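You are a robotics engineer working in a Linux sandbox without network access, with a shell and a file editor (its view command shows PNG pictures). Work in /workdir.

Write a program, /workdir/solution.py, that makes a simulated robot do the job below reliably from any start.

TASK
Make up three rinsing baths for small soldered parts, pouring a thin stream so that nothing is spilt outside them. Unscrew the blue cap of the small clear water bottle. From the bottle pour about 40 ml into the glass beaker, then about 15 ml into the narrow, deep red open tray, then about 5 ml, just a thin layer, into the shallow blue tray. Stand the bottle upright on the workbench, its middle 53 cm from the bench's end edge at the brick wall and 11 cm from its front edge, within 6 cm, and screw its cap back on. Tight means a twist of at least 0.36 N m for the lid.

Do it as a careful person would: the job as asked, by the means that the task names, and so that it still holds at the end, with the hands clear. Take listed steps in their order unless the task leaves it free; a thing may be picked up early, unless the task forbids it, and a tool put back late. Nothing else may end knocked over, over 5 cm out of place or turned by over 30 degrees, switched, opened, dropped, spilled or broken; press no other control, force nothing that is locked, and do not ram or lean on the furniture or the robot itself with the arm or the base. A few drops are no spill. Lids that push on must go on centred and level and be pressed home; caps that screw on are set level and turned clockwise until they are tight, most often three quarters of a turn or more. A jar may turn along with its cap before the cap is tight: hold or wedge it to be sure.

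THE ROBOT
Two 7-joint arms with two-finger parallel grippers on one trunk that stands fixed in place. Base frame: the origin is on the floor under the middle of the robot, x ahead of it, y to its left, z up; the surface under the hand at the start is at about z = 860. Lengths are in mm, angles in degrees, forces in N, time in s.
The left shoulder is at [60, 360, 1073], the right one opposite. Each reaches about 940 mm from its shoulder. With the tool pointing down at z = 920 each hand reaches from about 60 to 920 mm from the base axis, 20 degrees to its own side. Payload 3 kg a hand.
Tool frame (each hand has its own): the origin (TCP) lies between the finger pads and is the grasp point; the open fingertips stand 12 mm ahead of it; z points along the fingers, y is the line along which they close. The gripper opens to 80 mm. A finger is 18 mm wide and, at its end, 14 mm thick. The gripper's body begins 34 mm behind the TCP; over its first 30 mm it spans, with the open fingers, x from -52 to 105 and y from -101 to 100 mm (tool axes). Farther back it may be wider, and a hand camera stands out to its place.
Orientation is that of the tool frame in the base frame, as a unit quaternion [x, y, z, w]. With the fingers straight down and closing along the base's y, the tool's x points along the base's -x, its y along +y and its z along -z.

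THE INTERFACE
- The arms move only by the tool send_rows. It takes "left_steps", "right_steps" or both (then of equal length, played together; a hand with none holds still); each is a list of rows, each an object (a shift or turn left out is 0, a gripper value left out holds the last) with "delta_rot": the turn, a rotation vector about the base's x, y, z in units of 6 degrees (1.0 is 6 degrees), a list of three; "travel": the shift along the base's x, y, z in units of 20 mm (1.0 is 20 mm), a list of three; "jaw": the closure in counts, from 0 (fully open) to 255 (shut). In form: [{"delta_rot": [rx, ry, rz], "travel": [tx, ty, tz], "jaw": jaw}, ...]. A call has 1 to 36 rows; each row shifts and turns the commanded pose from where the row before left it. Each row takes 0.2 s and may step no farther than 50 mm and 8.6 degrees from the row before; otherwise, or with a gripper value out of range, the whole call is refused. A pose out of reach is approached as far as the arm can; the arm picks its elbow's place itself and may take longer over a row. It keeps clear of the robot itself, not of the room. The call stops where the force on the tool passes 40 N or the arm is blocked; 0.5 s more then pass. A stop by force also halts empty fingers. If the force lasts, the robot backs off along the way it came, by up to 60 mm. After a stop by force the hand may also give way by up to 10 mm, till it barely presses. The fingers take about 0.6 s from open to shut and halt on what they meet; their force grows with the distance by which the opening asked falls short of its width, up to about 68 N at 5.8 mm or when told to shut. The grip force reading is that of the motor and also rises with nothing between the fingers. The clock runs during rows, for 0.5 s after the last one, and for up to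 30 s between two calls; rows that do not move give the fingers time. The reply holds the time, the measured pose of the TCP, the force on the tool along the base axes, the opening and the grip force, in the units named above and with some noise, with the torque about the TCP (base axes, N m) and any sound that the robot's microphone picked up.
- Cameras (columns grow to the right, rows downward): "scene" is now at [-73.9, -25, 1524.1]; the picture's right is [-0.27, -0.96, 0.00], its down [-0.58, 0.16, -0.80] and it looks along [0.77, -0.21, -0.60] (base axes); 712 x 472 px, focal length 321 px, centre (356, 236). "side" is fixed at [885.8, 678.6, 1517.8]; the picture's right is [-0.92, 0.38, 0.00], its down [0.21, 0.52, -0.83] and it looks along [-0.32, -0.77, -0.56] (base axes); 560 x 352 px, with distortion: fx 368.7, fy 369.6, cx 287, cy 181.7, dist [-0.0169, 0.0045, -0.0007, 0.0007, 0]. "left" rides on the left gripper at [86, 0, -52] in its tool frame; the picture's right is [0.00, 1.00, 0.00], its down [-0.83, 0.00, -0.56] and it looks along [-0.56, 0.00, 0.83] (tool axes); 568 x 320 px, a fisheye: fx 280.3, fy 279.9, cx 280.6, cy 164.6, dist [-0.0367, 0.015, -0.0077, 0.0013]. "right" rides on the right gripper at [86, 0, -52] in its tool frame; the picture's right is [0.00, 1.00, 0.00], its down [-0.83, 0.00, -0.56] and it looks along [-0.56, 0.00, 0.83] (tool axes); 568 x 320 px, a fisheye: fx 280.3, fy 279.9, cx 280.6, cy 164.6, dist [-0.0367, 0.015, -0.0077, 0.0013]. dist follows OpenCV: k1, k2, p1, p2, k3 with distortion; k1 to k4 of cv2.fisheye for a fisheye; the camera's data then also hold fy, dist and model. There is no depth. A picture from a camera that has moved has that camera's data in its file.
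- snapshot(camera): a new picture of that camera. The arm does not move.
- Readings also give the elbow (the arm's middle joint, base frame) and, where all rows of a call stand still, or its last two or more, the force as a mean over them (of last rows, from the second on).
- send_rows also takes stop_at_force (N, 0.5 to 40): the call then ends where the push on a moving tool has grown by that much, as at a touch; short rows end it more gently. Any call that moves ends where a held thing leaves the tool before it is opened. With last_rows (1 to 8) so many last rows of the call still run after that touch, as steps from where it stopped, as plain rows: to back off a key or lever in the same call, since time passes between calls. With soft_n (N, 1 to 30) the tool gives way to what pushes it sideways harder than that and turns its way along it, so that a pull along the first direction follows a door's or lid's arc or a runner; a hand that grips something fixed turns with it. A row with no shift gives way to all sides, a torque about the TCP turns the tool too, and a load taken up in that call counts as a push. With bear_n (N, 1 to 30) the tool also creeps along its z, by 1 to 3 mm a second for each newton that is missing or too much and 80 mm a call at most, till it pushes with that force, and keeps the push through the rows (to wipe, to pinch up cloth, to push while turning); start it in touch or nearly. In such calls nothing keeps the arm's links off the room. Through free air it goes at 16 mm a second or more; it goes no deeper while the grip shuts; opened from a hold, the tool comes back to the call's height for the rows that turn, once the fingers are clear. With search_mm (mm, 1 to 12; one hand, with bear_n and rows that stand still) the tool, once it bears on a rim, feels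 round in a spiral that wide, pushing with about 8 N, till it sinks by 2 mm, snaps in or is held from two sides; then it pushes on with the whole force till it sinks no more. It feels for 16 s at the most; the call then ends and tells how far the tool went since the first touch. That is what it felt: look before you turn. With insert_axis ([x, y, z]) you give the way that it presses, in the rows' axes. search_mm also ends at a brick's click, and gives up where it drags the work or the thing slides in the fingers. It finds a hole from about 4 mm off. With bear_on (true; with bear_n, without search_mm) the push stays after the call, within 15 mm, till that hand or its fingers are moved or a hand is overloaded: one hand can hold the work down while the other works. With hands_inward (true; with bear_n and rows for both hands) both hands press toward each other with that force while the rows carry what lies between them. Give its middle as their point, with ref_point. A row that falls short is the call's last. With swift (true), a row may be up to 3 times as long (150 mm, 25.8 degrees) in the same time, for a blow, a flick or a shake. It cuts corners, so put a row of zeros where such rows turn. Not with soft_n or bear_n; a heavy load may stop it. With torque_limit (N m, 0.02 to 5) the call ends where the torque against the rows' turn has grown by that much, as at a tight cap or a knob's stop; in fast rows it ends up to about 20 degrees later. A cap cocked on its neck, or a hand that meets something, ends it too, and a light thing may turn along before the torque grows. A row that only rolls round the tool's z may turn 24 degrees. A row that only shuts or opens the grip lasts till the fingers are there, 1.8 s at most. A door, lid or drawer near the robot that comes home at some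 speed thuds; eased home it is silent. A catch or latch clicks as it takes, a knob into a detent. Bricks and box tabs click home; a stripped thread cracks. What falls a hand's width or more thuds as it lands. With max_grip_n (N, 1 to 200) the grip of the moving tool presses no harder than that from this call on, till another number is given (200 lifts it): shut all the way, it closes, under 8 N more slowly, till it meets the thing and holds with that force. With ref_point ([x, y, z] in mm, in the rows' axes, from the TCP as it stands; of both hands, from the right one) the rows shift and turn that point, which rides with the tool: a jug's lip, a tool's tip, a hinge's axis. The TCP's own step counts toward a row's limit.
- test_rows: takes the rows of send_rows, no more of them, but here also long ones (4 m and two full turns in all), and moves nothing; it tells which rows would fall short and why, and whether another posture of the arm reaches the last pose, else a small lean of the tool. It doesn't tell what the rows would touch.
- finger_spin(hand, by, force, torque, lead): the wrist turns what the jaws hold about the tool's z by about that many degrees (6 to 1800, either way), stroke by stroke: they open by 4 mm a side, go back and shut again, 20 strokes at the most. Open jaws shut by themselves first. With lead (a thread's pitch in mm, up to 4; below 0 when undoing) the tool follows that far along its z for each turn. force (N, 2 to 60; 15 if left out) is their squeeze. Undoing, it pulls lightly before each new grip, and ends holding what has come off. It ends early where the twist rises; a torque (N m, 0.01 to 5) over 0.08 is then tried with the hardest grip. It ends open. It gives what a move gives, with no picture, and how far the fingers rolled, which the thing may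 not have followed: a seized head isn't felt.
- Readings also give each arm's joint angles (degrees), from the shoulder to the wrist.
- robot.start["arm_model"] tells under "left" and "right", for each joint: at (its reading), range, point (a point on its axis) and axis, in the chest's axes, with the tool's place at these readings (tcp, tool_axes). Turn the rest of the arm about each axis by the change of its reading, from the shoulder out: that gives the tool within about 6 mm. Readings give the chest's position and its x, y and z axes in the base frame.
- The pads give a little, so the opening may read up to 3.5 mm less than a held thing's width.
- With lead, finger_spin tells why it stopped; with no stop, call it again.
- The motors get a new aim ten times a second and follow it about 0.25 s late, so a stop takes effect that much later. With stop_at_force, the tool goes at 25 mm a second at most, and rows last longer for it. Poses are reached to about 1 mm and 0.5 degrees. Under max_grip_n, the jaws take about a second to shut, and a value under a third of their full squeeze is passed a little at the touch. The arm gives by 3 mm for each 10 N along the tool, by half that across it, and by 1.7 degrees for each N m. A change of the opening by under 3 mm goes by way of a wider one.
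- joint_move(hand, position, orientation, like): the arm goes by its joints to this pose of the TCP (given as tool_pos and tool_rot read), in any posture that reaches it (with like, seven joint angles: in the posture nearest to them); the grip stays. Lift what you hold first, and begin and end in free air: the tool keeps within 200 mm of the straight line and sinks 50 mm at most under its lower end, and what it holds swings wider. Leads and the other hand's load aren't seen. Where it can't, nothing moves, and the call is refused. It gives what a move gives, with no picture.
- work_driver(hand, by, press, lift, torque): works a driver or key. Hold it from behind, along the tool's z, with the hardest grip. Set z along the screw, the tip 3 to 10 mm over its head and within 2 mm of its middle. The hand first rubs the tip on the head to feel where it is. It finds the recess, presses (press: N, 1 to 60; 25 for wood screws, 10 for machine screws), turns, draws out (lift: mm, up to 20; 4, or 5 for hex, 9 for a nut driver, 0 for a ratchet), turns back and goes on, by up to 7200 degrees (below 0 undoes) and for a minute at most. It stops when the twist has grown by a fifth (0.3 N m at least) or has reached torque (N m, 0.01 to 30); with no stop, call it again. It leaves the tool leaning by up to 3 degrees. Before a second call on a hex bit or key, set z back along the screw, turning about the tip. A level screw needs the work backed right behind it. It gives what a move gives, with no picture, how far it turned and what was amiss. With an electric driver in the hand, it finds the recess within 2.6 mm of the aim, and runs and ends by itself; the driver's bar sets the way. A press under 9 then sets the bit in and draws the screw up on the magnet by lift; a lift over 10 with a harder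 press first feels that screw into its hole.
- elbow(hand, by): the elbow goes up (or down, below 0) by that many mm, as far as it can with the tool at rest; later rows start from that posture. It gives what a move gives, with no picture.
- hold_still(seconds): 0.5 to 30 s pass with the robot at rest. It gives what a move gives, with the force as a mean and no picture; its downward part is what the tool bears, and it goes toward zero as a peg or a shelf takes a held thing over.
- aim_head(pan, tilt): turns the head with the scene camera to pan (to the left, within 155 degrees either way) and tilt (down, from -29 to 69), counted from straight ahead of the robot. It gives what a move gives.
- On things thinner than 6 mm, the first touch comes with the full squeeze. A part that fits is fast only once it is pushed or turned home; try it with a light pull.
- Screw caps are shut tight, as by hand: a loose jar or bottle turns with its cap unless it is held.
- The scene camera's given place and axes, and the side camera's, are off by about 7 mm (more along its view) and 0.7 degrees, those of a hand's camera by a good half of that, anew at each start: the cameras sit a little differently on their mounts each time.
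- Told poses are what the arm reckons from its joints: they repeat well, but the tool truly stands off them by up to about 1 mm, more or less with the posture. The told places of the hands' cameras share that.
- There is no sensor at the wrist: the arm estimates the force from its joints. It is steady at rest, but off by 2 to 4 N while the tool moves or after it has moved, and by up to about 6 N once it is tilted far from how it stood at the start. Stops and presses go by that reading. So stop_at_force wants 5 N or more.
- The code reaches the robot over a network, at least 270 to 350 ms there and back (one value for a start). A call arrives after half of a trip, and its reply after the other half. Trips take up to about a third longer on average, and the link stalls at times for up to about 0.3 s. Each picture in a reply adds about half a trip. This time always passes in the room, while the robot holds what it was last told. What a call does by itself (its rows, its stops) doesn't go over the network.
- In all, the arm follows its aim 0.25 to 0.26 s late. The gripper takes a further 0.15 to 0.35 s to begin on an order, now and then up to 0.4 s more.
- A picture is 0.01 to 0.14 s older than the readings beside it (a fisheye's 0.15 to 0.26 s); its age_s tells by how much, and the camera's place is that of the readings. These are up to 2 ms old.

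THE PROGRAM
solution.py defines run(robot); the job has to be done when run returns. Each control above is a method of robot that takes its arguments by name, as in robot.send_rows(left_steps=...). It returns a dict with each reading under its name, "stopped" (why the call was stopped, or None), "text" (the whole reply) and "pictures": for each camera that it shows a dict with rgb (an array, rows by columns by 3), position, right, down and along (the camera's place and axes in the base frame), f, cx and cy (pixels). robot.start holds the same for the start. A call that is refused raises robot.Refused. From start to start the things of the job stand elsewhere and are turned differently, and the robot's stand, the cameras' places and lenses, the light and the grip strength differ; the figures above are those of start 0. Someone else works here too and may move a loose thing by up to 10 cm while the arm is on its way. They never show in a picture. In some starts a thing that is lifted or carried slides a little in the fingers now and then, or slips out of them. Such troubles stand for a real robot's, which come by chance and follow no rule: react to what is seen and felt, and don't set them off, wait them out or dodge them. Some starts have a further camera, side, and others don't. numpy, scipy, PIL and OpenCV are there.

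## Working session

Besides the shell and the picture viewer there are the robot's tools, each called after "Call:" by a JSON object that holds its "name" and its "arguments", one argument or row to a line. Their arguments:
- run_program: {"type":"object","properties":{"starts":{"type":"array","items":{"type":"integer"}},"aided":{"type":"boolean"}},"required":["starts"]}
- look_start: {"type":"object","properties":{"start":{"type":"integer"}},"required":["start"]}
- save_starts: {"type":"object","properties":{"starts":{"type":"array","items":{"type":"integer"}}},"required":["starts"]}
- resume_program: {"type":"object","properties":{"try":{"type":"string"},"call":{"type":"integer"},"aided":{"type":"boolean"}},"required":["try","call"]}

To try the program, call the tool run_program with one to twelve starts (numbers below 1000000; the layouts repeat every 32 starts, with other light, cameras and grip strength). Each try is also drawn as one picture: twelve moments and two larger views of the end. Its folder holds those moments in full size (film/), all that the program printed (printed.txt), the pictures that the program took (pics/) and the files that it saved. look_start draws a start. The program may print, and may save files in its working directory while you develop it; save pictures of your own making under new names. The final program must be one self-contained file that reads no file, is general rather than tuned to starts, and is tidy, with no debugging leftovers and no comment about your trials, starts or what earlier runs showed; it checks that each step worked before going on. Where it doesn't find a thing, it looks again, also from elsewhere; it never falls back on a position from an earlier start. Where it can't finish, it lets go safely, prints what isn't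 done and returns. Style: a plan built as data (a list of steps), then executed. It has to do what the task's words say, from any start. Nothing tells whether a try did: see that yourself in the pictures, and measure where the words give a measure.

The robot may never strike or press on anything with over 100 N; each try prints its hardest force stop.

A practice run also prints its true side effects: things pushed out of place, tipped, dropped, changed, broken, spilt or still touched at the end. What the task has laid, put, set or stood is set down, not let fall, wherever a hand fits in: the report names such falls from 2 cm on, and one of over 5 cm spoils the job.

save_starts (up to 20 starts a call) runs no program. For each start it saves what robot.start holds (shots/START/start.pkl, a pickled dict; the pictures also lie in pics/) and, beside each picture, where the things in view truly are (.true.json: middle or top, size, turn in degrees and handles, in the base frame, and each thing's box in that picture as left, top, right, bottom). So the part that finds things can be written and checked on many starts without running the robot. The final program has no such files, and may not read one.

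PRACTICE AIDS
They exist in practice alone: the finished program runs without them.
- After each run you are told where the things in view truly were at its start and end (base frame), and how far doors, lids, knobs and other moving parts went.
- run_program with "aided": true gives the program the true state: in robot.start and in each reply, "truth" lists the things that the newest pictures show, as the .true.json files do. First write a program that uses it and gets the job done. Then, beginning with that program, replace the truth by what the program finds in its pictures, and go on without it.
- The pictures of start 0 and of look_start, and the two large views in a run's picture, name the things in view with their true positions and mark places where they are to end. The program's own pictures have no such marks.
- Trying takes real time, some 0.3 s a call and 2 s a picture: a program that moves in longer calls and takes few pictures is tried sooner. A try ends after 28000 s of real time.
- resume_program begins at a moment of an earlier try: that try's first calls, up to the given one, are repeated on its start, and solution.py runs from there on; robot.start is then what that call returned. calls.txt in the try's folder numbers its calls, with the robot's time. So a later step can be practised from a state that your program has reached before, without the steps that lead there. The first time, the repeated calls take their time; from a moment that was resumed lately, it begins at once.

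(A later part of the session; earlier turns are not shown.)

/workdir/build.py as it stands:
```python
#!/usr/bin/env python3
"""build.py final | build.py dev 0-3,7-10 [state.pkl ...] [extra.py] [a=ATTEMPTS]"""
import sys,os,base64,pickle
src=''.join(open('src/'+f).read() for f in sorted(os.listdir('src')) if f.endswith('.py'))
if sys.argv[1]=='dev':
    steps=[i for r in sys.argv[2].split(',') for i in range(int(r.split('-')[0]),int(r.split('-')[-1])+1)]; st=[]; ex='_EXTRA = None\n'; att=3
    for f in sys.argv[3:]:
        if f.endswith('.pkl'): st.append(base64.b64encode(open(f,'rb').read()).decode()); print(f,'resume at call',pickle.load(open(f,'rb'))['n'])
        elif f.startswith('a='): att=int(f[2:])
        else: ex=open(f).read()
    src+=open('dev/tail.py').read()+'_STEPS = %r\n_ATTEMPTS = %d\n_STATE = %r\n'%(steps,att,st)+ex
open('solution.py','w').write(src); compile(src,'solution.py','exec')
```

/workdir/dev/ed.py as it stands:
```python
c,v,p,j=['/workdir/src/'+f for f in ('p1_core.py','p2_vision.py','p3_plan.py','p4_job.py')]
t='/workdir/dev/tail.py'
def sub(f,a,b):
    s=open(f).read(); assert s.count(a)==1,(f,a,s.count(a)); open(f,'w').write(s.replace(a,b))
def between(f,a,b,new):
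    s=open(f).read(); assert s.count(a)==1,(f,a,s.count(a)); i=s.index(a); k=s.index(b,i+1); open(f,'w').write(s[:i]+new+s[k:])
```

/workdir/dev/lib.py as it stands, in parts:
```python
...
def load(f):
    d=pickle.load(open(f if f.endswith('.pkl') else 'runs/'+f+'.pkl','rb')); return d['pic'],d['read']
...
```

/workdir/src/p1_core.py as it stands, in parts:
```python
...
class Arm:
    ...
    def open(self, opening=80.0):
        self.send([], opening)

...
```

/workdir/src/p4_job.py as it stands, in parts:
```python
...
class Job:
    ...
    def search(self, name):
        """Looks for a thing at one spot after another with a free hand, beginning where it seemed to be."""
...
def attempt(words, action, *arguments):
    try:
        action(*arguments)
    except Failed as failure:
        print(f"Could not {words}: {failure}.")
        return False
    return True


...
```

```bash
cd /workdir && for s in 75 76 69; do echo == $s; cat runs/036*start$s/printed.txt | cut -c1-200 | tail -42; done
```

```text
== 75
53|109   gauge 149.1 shift [-0.04, 0.01, 0.13]
61|133   pour 149.1-24.3 ready 0.0/3.5
64|137   gauge 123.5 shift [-0.09, -0.13, 0.22]
72|159   pour 123.5-13.3 ready 1.4/1.6
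75|164   gauge 107.5 shift [-0.14, -0.16, 0.3]
41.6 ml are in the beaker.
100|212   gauge 107.5 shift [-0.03, -0.08, -0.28]
108|234   pour 107.5-10.8 ready 0.0/3.5
129|266   regrip ()
133|272   gauge 93.6 shift [-0.02, -0.02, -0.22]
141|292   pour 93.6-0.9 ready 0.0/3.5
144|297   gauge 93.5 shift [-0.14, 0.01, -0.29]
154|321   pour 93.5-1.0 ready -3.8/2.2
157|326   gauge 91.6 shift [-0.1, 0.04, -0.21]
15.9 ml are in the red tray.
186|375   regrip ()
191|384   gauge 91.6 shift [-0.03, -0.04, -0.07]
201|410   pour 91.6-2.7 ready 0.0/3.5
224|446   regrip ()
246|481   regrip ()
250|487   gauge 88.7 shift [-0.02, -0.06, -0.3]
278|537   regrip ()
300|572   regrip ()
304|578   gauge 88.7 shift [-0.03, -0.03, -0.12]
314|604   pour 88.7-1.1 ready 0.0/3.5
318|611   gauge 88.2 shift [-0.01, 0.0, -0.04]
328|637   pour 88.2-1.3 ready -2.3/2.1
332|643   gauge 86.6 shift [0.01, 0.04, 0.01]
5.0 ml are in the blue tray.
Done.
0:0/0s 1:9/16s 2:25/48s 3:40/84s 4:49/102s 5:75/164s 6:157/326s 7:332/643s 8:353/683s 9:363/705s 10:377/750s end 383/763s real 2868s
== 76
72|136   regrip ()
76|143   gauge 150.3 shift [-0.02, 0.02, 0.2]
84|167   pour 150.3-24.3 ready 0.0/3.5
87|171   gauge 126.3 shift [-0.05, -0.03, 0.16]
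95|193   pour 126.3-14.7 ready -0.3/1.6
98|198   gauge 110.0 shift [-0.1, -0.11, 0.46]
40.3 ml are in the beaker.
123|243   gauge 110.0 shift [-0.01, 0.02, -0.17]
149|287   regrip ()
154|295   gauge 110.0 shift [-0.01, 0.05, -0.32]
180|338   regrip ()
184|344   gauge 110.0 shift [-0.04, -0.04, 0.09]
192|366   pour 110.0-10.8 ready 0.0/3.5
213|398   regrip ()
217|404   gauge 99.5 shift [-0.02, -0.01, -0.15]
225|424   pour 99.5-2.9 ready 0.0/3.5
228|430   gauge 97.0 shift [0.04, -0.04, -0.16]
236|450   pour 97.0-2.0 ready -1.3/1.8
257|481   regrip ()
261|487   gauge 94.1 shift [-0.01, 0.06, -0.41]
15.9 ml are in the red tray.
269|511   pour 94.1-2.7 ready 0.0/3.5
272|515   gauge 91.6 shift [0.05, 0.13, -0.21]
280|538   pour 91.6-2.1 ready -0.7/1.8
284|544   gauge 89.6 shift [0.11, 0.2, -0.09]
4.5 ml are in the blue tray.
Done.
0:0/0s 1:9/15s 2:26/48s 3:41/84s 4:50/101s 5:98/198s 6:261/487s 7:284/544s 8:304/581s 9:317/606s 10:331/649s end 337/662s real 2618s
== 69
54|110   gauge 148.8 shift [-0.04, 0.02, 0.28]
87|168   regrip ()
109|201   regrip ()
113|208   gauge 148.8 shift [-0.03, 0.02, -0.11]
131|250   pour 148.8-24.3 ready 0.0/3.5
134|256   gauge 124.9 shift [-0.06, -0.1, 0.22]
163|306   regrip ()
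167|312   gauge 124.9 shift [-0.03, -0.05, -0.09]
177|338   pour 124.9-12.6 ready 0.0/3.5
180|345   gauge 111.5 shift [0.01, -0.05, -0.06]
190|369   pour 111.5-2.7 ready 1.2/1.6
193|376   gauge 108.2 shift [0.05, -0.09, 0.14]
40.6 ml are in the beaker.
201|401   pour 108.2-13.2 ready 2.2/1.5
204|406   gauge 95.2 shift [0.04, -0.16, 0.3]
212|429   pour 95.2-2.0 ready 2.1/1.3
215|433   gauge 92.9 shift [0.05, -0.21, 0.25]
15.4 ml are in the red tray.
223|455   pour 92.9-4.1 ready 2.6/1.4
226|459   gauge 88.7 shift [0.02, -0.23, 0.38]
234|479   pour 88.7-0.9 ready 2.6/1.3
238|486   gauge 87.9 shift [-0.04, -0.29, 0.57]
5.0 ml are in the blue tray.
Could not set the cap on the bottle: the cap has slid in the fingers.
Done.
0:0/0s 1:10/18s 2:26/49s 3:41/86s 4:50/103s 5:193/376s 6:215/433s 7:238/486s 8:256/513s 7:278/560s 8:288/576s 9:300/605s 10:314/648s end 320/660s real 2649s
```

```bash
cd /workdir && sed -n 205,275p runs/036_start71/log.txt | cut -c1-230; ls runs/036_start71 | head -40
```

```text
  99  210.6   find_thing ('red tray', ([746.6, 154.0], -43, 3.5))
  99  210.6   find_thing ('blue tray', ([738.4, 59.3], -6, 2.7))
  99  210.6   find_thing ('bottle', ([657.1, -12.7], 0, 1.6))
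  99  210.6   find_thing ('cap', ([659.1, 304.0], 3, 3.4))
 100  213.8 r 7  [646.5, -12.6, 923.2] F [-0.3, -0.1, 1.2] M [0.07, 0.28, -0.05] w 79.5 0.1 J [44.0, 32.0, -4.0, 119.0, -134.0, 67.0, -20.0]  
 101  213.8 snapshot right 
 101  213.8   find_ring ([656.9, -13.3, 991.1], [67.36, 0.49, 10.42])
 102  215.6 r 1  [654.0, -13.6, 922.8] F [-0.1, 0.3, 1.1] M [0.1, 0.27, -0.15] w 79.5 0.0 J [43.0, 32.0, -4.0, 118.0, -134.0, 66.0, -20.0]  
 103  216.7 r 1  [656.0, -12.8, 922.7] F [1.1, -0.5, 1.3] M [0.03, 0.23, 0.03] w 79.5 0.1 J [43.0, 33.0, -4.0, 117.0, -134.0, 66.0, -20.0]  
 104  217.9 r 1  [656.9, -13.0, 923.0] F [1.2, -0.7, 1.5] M [0.07, 0.14, 0.0] w 79.5 0.0 J [43.0, 33.0, -4.0, 117.0, -134.0, 66.0, -20.0]  
 105  219.8 r 1 {'max_grip_n': 50.0} [656.8, -13.0, 923.0] F [1.0, -1.1, 1.8] M [0.09, 0.2, 0.02] w 53.6 45.9 J [43.0, 33.0, -4.0, 117.0, -134.0, 66.0, -20.0]  
 106  219.8 snapshot right 
 106  219.8   find_ring ([657.3, -13.1, 990.6], [67.62, 0.34, 1.0])
 106  219.8   shows_cap False
 106  219.8   regrip ()
 107  222.7 r 6  [657.1, -14.0, 1074.7] F [0.7, 0.0, 0.7] M [0.03, 0.19, -0.2] w 13.7 0.1 J [42.0, 15.0, -5.0, 119.0, -131.0, 55.0, -32.0] stopped in row 6 (right hand): the held thing left the tool; the commanded pose is now the 
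 108  225.1 hold_still  
 109  226.5 l 1  [430.3, 459.8, 1229.9] F [0.0, -0.9, -0.6] M [0.02, 0.33, 0.0] w 78.1 0.1 J [-2.0, -32.0, -10.0, 126.0, -5.0, 86.0, -100.0]  
 110  227.6 l 1  [430.3, 459.8, 1229.9] F [0.0, -0.9, -0.7] M [0.02, 0.32, 0.01] w 78.1 0.0 J [-2.0, -32.0, -10.0, 126.0, -5.0, 86.0, -100.0]  
 111  229.1 r 1  [657.0, -14.0, 1074.7] F [0.5, -0.4, 0.5] M [0.02, 0.19, -0.09] w 15.2 0.1 J [42.0, 15.0, -5.0, 119.0, -131.0, 55.0, -32.0]  
 112  233.6 r 18  [430.0, -459.8, 1229.7] F [1.1, 1.8, 0.1] M [-0.18, 0.11, 0.03] w 15.2 0.1 J [27.0, -38.0, -30.0, 125.0, -18.0, 89.0, -87.0]  
 113  235.3 r 0 joint_move [429.9, -460.2, 1229.7] F  J [1.0, -32.0, -12.0, 126.0, -7.0, 86.0, -98.0] 
 113  235.3 STEP 4 pour 40 ml into the beaker
 114  241.1 r 19  [561.0, -11.7, 1074.5] F [0.5, 0.1, 1.3] M [0.16, 0.4, -0.17] w 79.9 0.0 J [8.0, 6.0, 39.0, 134.0, -126.0, 66.0, -35.0]  
 115  241.1 snapshot right 
 115  241.1   find_thing ('beaker', None)
 115  241.1   find_thing ('red tray', None)
 115  241.1   find_thing ('blue tray', ([738.3, 59.3], -7, 2.5))
 115  241.1   find_thing ('bottle', ([659.7, -11.0], 3, 1.2))
 115  241.1   find_thing ('cap', ([659.6, 305.4], -1, 3.3))
 116  243.9 r 5  [564.0, -9.5, 965.1] F [0.3, -0.2, 2.3] M [0.13, 0.49, -0.04] w 79.9 0.0 J [10.0, 24.0, 38.0, 134.0, -134.0, 81.0, -29.0]  
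 117  243.9 snapshot right 
 117  243.9   find_thing ('beaker', None)
 117  243.9   find_thing ('red tray', ([746.3, 153.8], -44, 3.4))
 117  243.9   find_thing ('blue tray', ([737.6, 59.9], -5, 3.1))
 117  243.9   find_thing ('bottle', ([657.3, -11.1], 1, 1.7))
 117  243.9   find_thing ('cap', ([658.9, 303.8], -5, 3.4))
 118  247.0 r 7  [647.0, -10.9, 922.1] F [0.1, -0.2, 1.6] M [0.15, 0.31, -0.19] w 79.9 0.1 J [11.0, 36.0, 31.0, 120.0, -144.0, 78.0, -30.0]  
 119  247.0 snapshot right 
 119  247.0   find_ring ([657.3, -11.8, 991.2], [68.46, 0.35, 10.38])
 120  248.7 r 1  [654.4, -12.3, 923.7] F [-0.2, 0.0, 1.1] M [0.07, 0.19, -0.05] w 79.9 0.0 J [9.0, 37.0, 32.0, 120.0, -145.0, 77.0, -31.0]  
 121  249.8 r 1  [656.9, -11.7, 922.9] F [0.3, -0.8, 1.8] M [0.12, 0.27, 0.03] w 79.9 0.1 J [9.0, 37.0, 31.0, 119.0, -145.0, 77.0, -31.0]  
 122  251.9 r 1 {'max_grip_n': 50.0} [656.9, -11.6, 923.0] F [0.1, -0.8, 1.7] M [0.07, 0.29, 0.0] w 53.6 46.0 J [10.0, 37.0, 31.0, 119.0, -144.0, 78.0, -31.0]  
 123  251.9 snapshot right 
 123  251.9   find_ring ([658.2, -11.9, 990.5], [67.5, 0.28, 1.83])
 123  251.9   shows_cap False
 124  254.5 r 6  [656.5, -11.9, 1075.2] F [0.8, -1.1, -0.4] M [0.08, 0.17, 0.1] w 53.6 46.7 J [6.0, 17.0, 34.0, 120.0, -134.0, 62.0, -38.0]  
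 125  256.5 r 6  [555.4, -153.6, 1075.4] F [1.8, -0.1, 0.2] M [0.1, 0.31, -0.05] w 53.6 45.7 J [2.0, -9.0, 32.0, 148.0, -129.0, 59.0, -26.0]  
 126  258.6 r 0 joint_move [555.6, -153.5, 1075.3] F  J [32.0, -8.0, 2.0, 149.0, -130.0, 62.0, -29.0] 
 127  260.1 hold_still  
 128  260.1 snapshot right 
 128  260.1   find_ring None
 128  260.1   find_ring None
 128  260.1   find_ring ([556.1, -153.5, 1096.4], [20.96, -0.02, 0.98])
 129  263.3 r 6  [655.7, -12.6, 1075.0] F [0.0, -0.6, 0.1] M [0.22, 0.1, -0.04] w 53.6 46.4 J [34.0, 15.0, 5.0, 120.0, -131.0, 57.0, -33.0]  
 130  263.3 snapshot right 
 130  263.3   find_ring ([656.1, -12.8, 1096.7], [21.41, -0.07, 0.79])
 131  265.9 r 6  [656.1, -12.9, 979.6] F [1.3, 0.4, 1.6] M [-0.01, 0.5, -0.18] w 53.6 47.0 J [34.0, 25.0, 5.0, 120.0, -135.0, 65.0, -26.0]  
 132  268.1 r 9 {'stop_at_force': 6.0} [656.5, -12.9, 970.0] F [1.3, -0.6, 2.0] M [0.12, 0.38, -0.01] w 53.6 46.5 J [34.0, 26.0, 5.0, 119.0, -135.0, 66.0, -25.0] stopped in row 6 (right hand): the force on the tool changed by as m
 133  269.9 r 1  [656.5, -12.9, 970.1] F [1.3, -0.8, 2.5] M [0.1, 0.4, -0.01] w 61.8 0.1 J [34.0, 26.0, 5.0, 119.0, -135.0, 66.0, -25.0]  
 134  271.1 r 1  [656.5, -12.9, 970.0] F [1.2, -0.9, 2.4] M [0.12, 0.38, 0.04] w 79.5 0.2 J [34.0, 26.0, 5.0, 119.0, -135.0, 66.0, -25.0]  
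 135  271.1 snapshot right 
 135  271.1   find_ring ([657.3, -12.6, 991.3], [21.06, -0.09, 1.23])
 136  274.4 r 9  [561.1, -11.2, 1074.7] F [0.6, 0.4, 0.6] M [0.12, 0.14, -0.2] w 79.5 0.1 J [38.0, 4.0, 8.0, 134.0, -125.0, 63.0, -33.0]  
 137  275.5 r 1  [560.7, -12.4, 1074.9] F [1.3, 0.3, 1.2] M [0.19, 0.18, -0.15] w 79.5 0.1 J [38.0, 4.0, 8.0, 134.0, -125.0, 63.0, -33.0]  
 138  275.5 snapshot right 
 138  275.5   find_thing ('beaker', None)
 138  275.5   find_thing ('red tray', None)
 138  275.5   find_thing ('blue tray', ([738.4, 59.5], -7, 2.6))
 138  275.5   find_thing ('bottle', ([658.6, -12.0], -5, 1.2))
 138  275.5   find_thing ('cap', ([659.8, 305.0], -1, 3.4))
calls.txt
film
film.png
log.txt
pics
pour159.pkl
pour170.pkl
pour181.pkl
pour73.pkl
pour84.pkl
printed.txt
solution.py
state0.pkl
state1.pkl
state10.pkl
state2.pkl
state3.pkl
state4.pkl
state5.pkl
state6.pkl
state7.pkl
state8.pkl
state9.pkl
```

```bash
cd /workdir && cat > dev/regrips.py <<'E'
import sys,re,glob
for d in sys.argv[1:]:
    L=open(d+'/log.txt').read().splitlines()
    print(d)
    out=[]
    for i,l in enumerate(L):
        if "'max_grip_n': 50.0" in l: out.append('\n  G%s'%l.split()[0])
        m=re.search(r'find_ring \(\[.*?\], (\[.*?\])\)',l)
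        if m: out.append(m.group(1).replace(' ',''))
        if 'find_ring None' in l: out.append('None')
        if 'stop_at_force' in l: out.append('v')
    print(' '.join(out))
E
python3 dev/regrips.py runs/036_start75 runs/036_start76
```

```text
runs/036_start75
[68.69,0.72,11.06] 
  G18 [67.88,0.03,0.7] [67.71,0.1,0.18] v [67.72,0.06,0.21] v v [67.86,0.01,-0.03] 
  G48 [67.69,0.2,-0.26] [67.59,0.21,-0.16] [67.5,0.15,-0.05] [67.51,0.08,-0.09] [67.5,0.07,-0.13] [67.43,0.05,-0.05] [67.67,0.06,-0.47] v [67.32,1.52,1.78] [-83.0,1.45,97.55] [67.84,-0.32,13.18] 
  G95 [67.56,-0.45,1.47] [67.65,-0.53,1.2] [67.6,-0.51,1.32] [67.49,-0.34,-1.12] [67.31,-0.36,-0.71] v [68.9,-4.81,-4.18] [-83.01,-4.83,96.12] [67.69,1.08,13.12] 
  G128 [67.0,-0.37,2.96] [67.08,-0.39,2.75] [66.83,-0.34,2.92] [67.0,-0.36,2.64] [66.9,-0.36,2.94] [67.01,-0.33,2.73] None [60.9,-0.01,-2.44] [60.84,-0.05,-2.37] v [64.02,-0.91,10.55] [-83.2,-0.42,111.19] [-83.29,0.82,96.17] [67.34,-0.11,13.22] 
  G185 [67.38,-0.32,2.0] [67.38,-0.36,1.93] [67.06,-0.15,2.68] [66.25,-0.24,0.9] [66.2,-0.26,0.99] v [67.58,-1.02,0.82] [-83.06,-1.38,98.69] [68.24,-0.36,13.39] 
  G223 [67.94,-0.4,2.2] [65.38,-0.4,1.77] None [59.83,-0.25,2.28] v [61.07,-0.08,0.49] [-82.81,1.15,95.36] [67.57,0.55,12.75] 
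  G245 [67.09,-0.77,1.7] [67.2,-0.83,1.41] [63.85,-0.28,0.18] [64.29,-0.33,-0.64] v [66.25,0.18,4.28] [-83.19,1.06,104.36] [67.79,0.35,13.58] 
  G277 [67.51,-0.39,0.98] None None [22.96,-1.15,-0.03] [23.27,-1.16,-0.19] v [23.88,3.13,1.47] [-82.77,3.63,97.68] [67.86,0.45,12.23] 
  G299 [67.44,-0.19,2.1] [67.47,-0.23,1.98] [67.18,-0.08,2.62] [67.45,-0.19,2.06] [67.14,-0.03,2.76] [67.44,-0.16,2.11] [67.39,-0.16,2.23] v [68.67,-0.82,-0.68] [-84.16,-2.37,95.58] [67.92,2.33,11.57] 
  G352 [68.0,-0.06,0.47] [1.91,0.25,63.28] v [67.96,-0.15,0.22] [67.62,1.38,-2.06] [-83.62,-0.49,92.69]
runs/036_start76
[67.45,1.66,11.11] 
  G19 [66.98,0.9,1.28] [67.08,0.89,1.02] v [67.05,0.87,1.05] v v [66.88,0.86,0.9] 
  G49 [66.89,0.74,1.3] [66.44,0.73,0.76] [66.53,0.42,-0.11] v [67.54,-2.3,-0.45] [66.86,3.03,11.43] 
  G71 [67.36,0.93,1.13] [67.26,0.94,1.3] [67.09,0.82,1.58] [67.25,0.9,1.25] [67.09,0.81,1.51] [67.08,0.82,1.5] [67.21,0.81,1.23] v [67.8,1.04,-0.43] [70.06,-0.56,8.03] 
  G117 [68.69,-0.55,1.76] [68.75,-0.53,1.6] [67.53,-0.58,0.85] [67.54,-0.6,0.9] v [63.61,-0.32,5.44] [69.01,-0.63,8.81] 
  G148 [69.17,-0.45,1.83] [69.29,-0.4,1.54] [66.33,-0.53,-0.58] [66.17,-0.55,-0.28] v [62.99,-0.6,8.86] [69.23,-1.12,9.17] 
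  G179 [68.35,0.28,1.48] [68.27,0.24,1.54] [68.26,0.24,1.66] None [64.02,-0.31,-0.87] [64.01,-0.24,-0.85] v [64.64,-0.09,7.59] [69.11,-2.31,9.47] 
  G212 [68.5,0.15,1.36] [68.54,0.13,1.21] [68.43,0.11,1.51] [68.6,0.11,1.23] [68.52,0.08,1.46] [67.07,-0.17,0.58] [67.2,-0.1,0.35] v [63.37,-1.16,5.27] [69.23,-1.27,8.92] 
  G256 [68.69,-0.7,1.5] [68.86,-0.64,1.12] [68.84,-0.64,1.12] [68.82,-0.57,1.33] [68.79,-0.52,1.39] [68.83,-0.5,1.46] [66.28,-0.39,1.49] v [66.31,0.0,1.42] [66.61,1.13,11.15] 
  G303 [66.62,0.65,1.19] [-0.82,-0.28,63.43] v [66.78,0.59,0.45] [67.51,-2.41,-0.33]
```

```bash
cd /workdir && ls shots | tr '\n' ' '; ls shots/0 shots/0/pics 2>/dev/null | head -30; python3 - <<'E'
import json,glob
f=sorted(glob.glob('shots/5/**/*.true.json',recursive=True))
print(f)
print(json.dumps(json.load(open(f[0])))[:1500])
E
grep -h " bench " runs/036_start7*/log.txt | cut -c1-330
```

```text
0 1 10 11 12 13 14 15 16 17 18 19 2 20 21 22 23 24 25 26 27 28 29 3 30 31 32 33 34 35 36 37 38 39 4 5 6 7 8 9 shots/0:
pics
start.pkl

shots/0/pics:
000_left.json
000_left.png
000_left.true.json
000_right.json
000_right.png
000_right.true.json
000_scene.json
000_scene.png
000_scene.true.json
000_side.json
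000_side.png
000_side.true.json
['shots/5/pics/000_left.true.json', 'shots/5/pics/000_right.true.json', 'shots/5/pics/000_scene.true.json', 'shots/5/pics/000_side.true.json']
{"time_s": 0.0, "things": [{"name": "water bottle", "centre": [638.0, -187.0, 934.0], "size": [56.0, 56.0, 148.0], "yaw": 164.0, "tilt": 0, "foot_top_z": [860.0, 1008.0], "box": [115, 119, 163, 175]}, {"name": "lab beaker", "centre": [662.0, -454.0, 907.0], "size": [75.0, 71.0, 95.0], "yaw": -135.0, "tilt": 0, "foot_top_z": [860.0, 955.0], "box": [34, 135, 74, 180]}, {"name": "small red tray", "centre": [739.0, 176.0, 870.0], "size": [34.0, 50.0, 20.0], "yaw": -44.0, "tilt": 0, "foot_top_z": [860.0, 880.0], "box": [314, 161, 343, 187]}, {"name": "blue load tray", "centre": [737.0, -77.0, 864.0], "size": [60.0, 50.0, 8.0], "yaw": -55.0, "tilt": 0, "foot_top_z": [860.0, 868.0], "box": [190, 157, 224, 186]}, {"name": "workbench right end", "top": [730.0, -220.0, 860.0], "size": [600.0, 220.0], "yaw": -90.0}, {"name": "vice jaw", "centre": [495.0, -420.0, 930.0], "moves": "slides", "axis": [-1.0, 0.0, 0.0], "now": 0.0, "shut_open": [0.0, 80.0], "box": [-6, 50, 72, 146]}, {"name": "lid", "centre": [638.0, -187.0, 1003.0], "size": [30.0, 30.0, 16.0], "yaw": 164.0, "tilt": 0, "foot_top_z": [995.0, 1011.0], "box": [111, 163, 129, 184]}, {"name": "vice screw bar", "centre": [420.0, -420.0, 906.0], "handles": [[418.0, -420.0, 906.0]], "moves": "turns", "axis": [-1.0, 0.0, 0.0], "pivot": [436.0, -420.0, 906.0], "now": 0.0, "shut_open": [0.0, 200.0], "box": [11, 38, 61, 72]}]}
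   0    0.0 STEP 0 find the bench and the things on it
   9   16.4 bench [640.1, -497.2] 0.1 {'beaker': ([775.7, -211.0], 0, 1.8), 'red tray': ([762.8, 339.2], -15, 2.1), 'blue tray': ([855.2, -11.0], -59, 3.6), 'bottle': ([746.5, -5.5], -2, 2.3)}
   0    0.0 STEP 0 find the bench and the things on it
   9   16.4 bench [584.9, -543.2] -0.1 {'beaker': ([732.3, -353.5], 0, 1.5), 'red tray': ([742.0, 150.6], -46, 2.2), 'blue tray': ([733.6, 56.5], -5, 2.5), 'bottle': ([671.7, -75.2], 9, 2.8)}
   0    0.0 STEP 0 find the bench and the things on it
   9   16.3 bench [539.6, -492.5] 0.1 {'red tray': ([679.3, 187.7], 15, 2.0), 'bottle': ([662.1, -26.7], 13, 2.8), 'beaker': ([755.4, -397.0], 0, 2.5), 'blue tray': ([749.7, -98.1], -45, 2.7)}
   0    0.0 STEP 0 find the bench and the things on it
   9   16.7 bench [542.4, -496.2] 0.2 {'red tray': ([845.6, 322.4], -53, 3.5), 'blue tray': ([765.1, 111.5], -72, 2.8), 'bottle': ([683.6, 51.0], 2, 2.4), 'beaker': ([725.8, -332.5], 0, 1.6)}
   0    0.0 STEP 0 find the bench and the things on it
   9   16.4 bench [590.7, -542.2] 0.1 {'beaker': ([665.2, -292.0], 0, 1.1), 'red tray': ([718.6, 226.4], 89, 2.2), 'blue tray': ([826.2, -13.6], 33, 3.6), 'bottle': ([750.7, -133.7], 14, 2.7)}
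   0    0.0 STEP 0 find the bench and the things on it
   9   16.4 bench [588.6, -494.8] 0.1 {'beaker': ([739.2, -235.6], 0, 1.7), 'red tray': ([837.9, 351.3], 75, 3.0), 'blue tray': ([865.5, 43.2], -5, 3.8), 'bottle': ([691.8, -131.8], 3, 1.6)}
   0    0.0 STEP 0 find the bench and the things on it
   9   15.8 bench [638.5, -496.0] 0.1 {'beaker': ([779.2, -183.8], 0, 1.9), 'red tray': ([791.0, 290.7], -83, 2.4), 'blue tray': ([857.1, -68.4], 84, 2.9), 'bottle': ([816.2, 71.0], 1, 4.0)}
```

```bash
cd /workdir && cat > dev/moved.py <<'E'
"""For every run with a log: every sighting of beaker/trays/(bottle before first grip) vs layout truth"""
import sys,re,glob,json,numpy as np
def truth(s):
    T={}
    for f in glob.glob('shots/%d/pics/*.true.json'%(s%32)):
        for t in json.load(open(f))['things']:
            T[t['name']]=np.array(t.get('centre',t.get('top')))[:2]
    return T
N={'beaker':'lab beaker','red tray':'small red tray','blue tray':'blue load tray','bottle':'water bottle'}
for d in sorted(glob.glob('runs/*_start*')):
    try: L=open(d+'/log.txt').read().splitlines()
    except: continue
    if int(d[5:8])<int(sys.argv[1]): continue
    s=int(d.split('start')[1]); T=truth(s); out={}
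    b=[l for l in L if ' bench [' in l]
    if not b: continue
    c=np.array(eval(re.search(r'bench (\[.*?\])',b[0]).group(1)))
    off=c-(T['workbench right end']-(190,330))
    gripped=False
    for l in L:
        if 'max_grip_n' in l: gripped=True
        m=re.search(r"find_thing \('(.*?)', \((\[.*?\]), -?\d+, (.*?)\)\)",l)
        if m and m.group(1) in N and N[m.group(1)] in T and float(m.group(3))<4 and not (gripped and m.group(1)=='bottle'):
            e=np.linalg.norm(np.array(eval(m.group(2)))-off-T[N[m.group(1)]])
            out.setdefault(m.group(1),[]).append(e)
    print(d[5:],off.round(),{k:(round(v[0]),round(v[-1]),round(max(v))) for k,v in out.items()})
E
python3 dev/moved.py 28
```

```text
028_start33 [2. 4.] {'red tray': (5, 4, 5), 'blue tray': (7, 5, 7), 'bottle': (5, 5, 5), 'beaker': (3, 3, 4)}
028_start48 [-1.  2.] {'red tray': (3, 6, 6), 'blue tray': (3, 4, 5), 'bottle': (2, 5, 5), 'beaker': (4, 5, 5)}
028_start55 [-3.  0.] {'red tray': (4, 1, 4), 'blue tray': (2, 6, 7), 'bottle': (4, 4, 4), 'beaker': (4, 4, 4)}
028_start57 [-2.  5.] {'red tray': (6, 6, 6), 'beaker': (6, 4, 6), 'blue tray': (6, 5, 8), 'bottle': (6, 6, 6)}
033_start34 [-0.  0.] {'red tray': (2, 4, 5), 'blue tray': (3, 4, 4), 'bottle': (1, 3, 6), 'beaker': (7, 6, 7)}
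033_start35 [1. 8.] {'red tray': (7, 10, 13), 'bottle': (5, 7, 202), 'blue tray': (7, 10, 10), 'beaker': (10, 8, 10)}
033_start36 [1. 3.] {'red tray': (4, 3, 4), 'beaker': (3, 3, 3), 'blue tray': (5, 4, 5), 'bottle': (4, 3, 4)}
033_start38 [-0. -2.] {'red tray': (2, 6, 7), 'bottle': (0, 2, 4), 'blue tray': (1, 3, 5), 'beaker': (3, 6, 7)}
034_start39 [-0.  6.] {'red tray': (8, 15, 17), 'blue tray': (11, 16, 17), 'bottle': (6, 19, 19), 'beaker': (2, 15, 15)}
034_start40 [-1.  3.] {'red tray': (4, 1, 5), 'bottle': (0, 4, 6), 'beaker': (4, 5, 5), 'blue tray': (7, 4, 7)}
034_start41 [0. 0.] {'bottle': (4, 1, 4), 'red tray': (5, 4, 5), 'blue tray': (3, 3, 5), 'beaker': (4, 3, 4)}
034_start42 [-3.  0.] {'red tray': (3, 10, 11), 'blue tray': (5, 3, 6), 'beaker': (3, 2, 3), 'bottle': (3, 3, 4)}
034_start43 [-0.  6.] {'bottle': (2, 8, 10), 'red tray': (6, 6, 8), 'blue tray': (5, 6, 10), 'beaker': (8, 8, 9)}
034_start45 [-5.  0.] {'bottle': (3, 7, 7), 'red tray': (5, 5, 5), 'blue tray': (5, 10, 10), 'beaker': (4, 6, 8)}
034_start46 [-3.  5.] {'red tray': (9, 10, 10), 'blue tray': (9, 7, 10), 'bottle': (7, 6, 8), 'beaker': (8, 8, 10)}
034_start47 [-2.  0.] {'red tray': (7, 6, 7), 'bottle': (6, 5, 6), 'blue tray': (6, 2, 7), 'beaker': (3, 1, 3)}
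035_start49 [-2.  3.] {'red tray': (4, 2, 5), 'bottle': (3, 3, 4), 'blue tray': (7, 5, 7), 'beaker': (6, 6, 6)}
035_start52 [-1.  6.] {'red tray': (6, 5, 6), 'bottle': (5, 7, 7), 'blue tray': (6, 5, 6), 'beaker': (5, 5, 7)}
035_start53 [-4.  6.] {'red tray': (8, 12, 12), 'blue tray': (7, 18, 18), 'bottle': (9, 12, 12), 'beaker': (8, 11, 12)}
035_start54 [-3.  4.] {'red tray': (6, 11, 11), 'bottle': (4, 9, 9), 'beaker': (7, 10, 11), 'blue tray': (7, 13, 13)}
035_start56 [-0. -1.] {'red tray': (3, 1, 6), 'bottle': (1, 2, 2), 'blue tray': (2, 5, 5), 'beaker': (2, 4, 6)}
035_start58 [-6.  5.] {'red tray': (8, 4, 12), 'blue tray': (8, 13, 13), 'bottle': (6, 12, 12), 'beaker': (5, 13, 13)}
035_start59 [-3.  8.] {'red tray': (7, 8, 9), 'blue tray': (8, 8, 8), 'bottle': (5, 9, 9), 'beaker': (7, 8, 8)}
035_start60 [-2.  2.] {'red tray': (6, 6, 7), 'bottle': (5, 5, 6), 'beaker': (5, 4, 5), 'blue tray': (5, 4, 5)}
035_start61 [-1. -0.] {'red tray': (3, 2, 3), 'blue tray': (3, 2, 3), 'bottle': (3, 2, 3), 'beaker': (3, 3, 3)}
035_start62 [2. 8.] {'red tray': (5, 7, 10), 'blue tray': (5, 8, 8), 'bottle': (4, 8, 10), 'beaker': (12, 9, 12)}
035_start65 [ 0. 12.] {'red tray': (7, 8, 8), 'blue tray': (7, 11, 12), 'bottle': (4, 12, 98), 'beaker': (12, 9, 12)}
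036_start65 [ 1. 12.] {'red tray': (7, 9, 10), 'blue tray': (7, 12, 12), 'bottle': (4, 13, 14), 'beaker': (12, 9, 12)}
036_start66 [-5.  8.] {'red tray': (12, 9, 12), 'blue tray': (10, 11, 12), 'bottle': (6, 8, 9), 'beaker': (9, 12, 12)}
036_start67 [ 1. -2.] {'red tray': (2, 3, 3), 'bottle': (1, 1, 2), 'blue tray': (4, 3, 4), 'beaker': (3, 3, 4)}
036_start68 [3. 2.] {'red tray': (4, 2, 4), 'bottle': (5, 3, 8), 'beaker': (4, 3, 4), 'blue tray': (5, 8, 8)}
036_start69 [-0.  0.] {'red tray': (5, 3, 5), 'blue tray': (6, 2, 6), 'bottle': (4, 2, 4), 'beaker': (3, 3, 4)}
036_start70 [0. 3.] {'red tray': (4, 4, 7), 'bottle': (2, 3, 7), 'blue tray': (3, 12, 12), 'beaker': (7, 2, 9)}
036_start71 [-5.  7.] {'red tray': (9, 6, 9), 'blue tray': (9, 9, 9), 'bottle': (7, 9, 9), 'beaker': (6, 9, 9)}
036_start72 [-0.  8.] {'red tray': (7, 4, 13), 'bottle': (4, 10, 11), 'beaker': (11, 12, 12), 'blue tray': (11, 14, 14)}
036_start73 [2. 4.] {'red tray': (3, 5, 5), 'blue tray': (3, 3, 6), 'bottle': (3, 5, 7), 'beaker': (7, 6, 7)}
036_start74 [1. 8.] {'red tray': (4, 2, 10), 'blue tray': (6, 11, 11), 'beaker': (10, 9, 10), 'bottle': (9, 9, 9)}
036_start75 [-1.  5.] {'red tray': (6, 5, 7), 'bottle': (2, 5, 6), 'blue tray': (5, 5, 6), 'beaker': (7, 5, 7)}
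036_start76 [-2.  4.] {'red tray': (4, 3, 7), 'beaker': (5, 4, 11), 'blue tray': (6, 4, 12), 'bottle': (3, 4, 4)}
```

```bash
cd /workdir && cp -r src src_bak_036 && python3 - <<'E'
exec(open('dev/ed.py').read())
sub(j,"    except Failed as failure:\n        print(f\"Could not","    except (Failed, ValueError) as failure:\n        print(f\"Could not")
E
grep -n "ValueError" src/*.py; timeout 550 python3 dev/mock.py 0-3 2>&1 | tail -12; python3 build.py dev 0-10 a=5
```

```text
src/p4_job.py:650:    except (Failed, ValueError) as failure:
0 192 calls 430s cpu 4 {'beaker': 38.3, 'red tray': 15.4, 'blue tray': 5.1} goal 21 screw 300   ['Done.']
1 177 calls 383s cpu 3 {'beaker': 38.5, 'red tray': 14.7, 'blue tray': 4.3} goal 19 screw 300   ['Done.']
2 188 calls 411s cpu 4 {'beaker': 39.1, 'red tray': 14.8, 'blue tray': 4.4} goal 34 screw 300   ['Done.']
3 171 calls 378s cpu 3 {'beaker': 41.5, 'red tray': 14.9, 'blue tray': 4.3} goal 0 screw 300   ['Done.']
```

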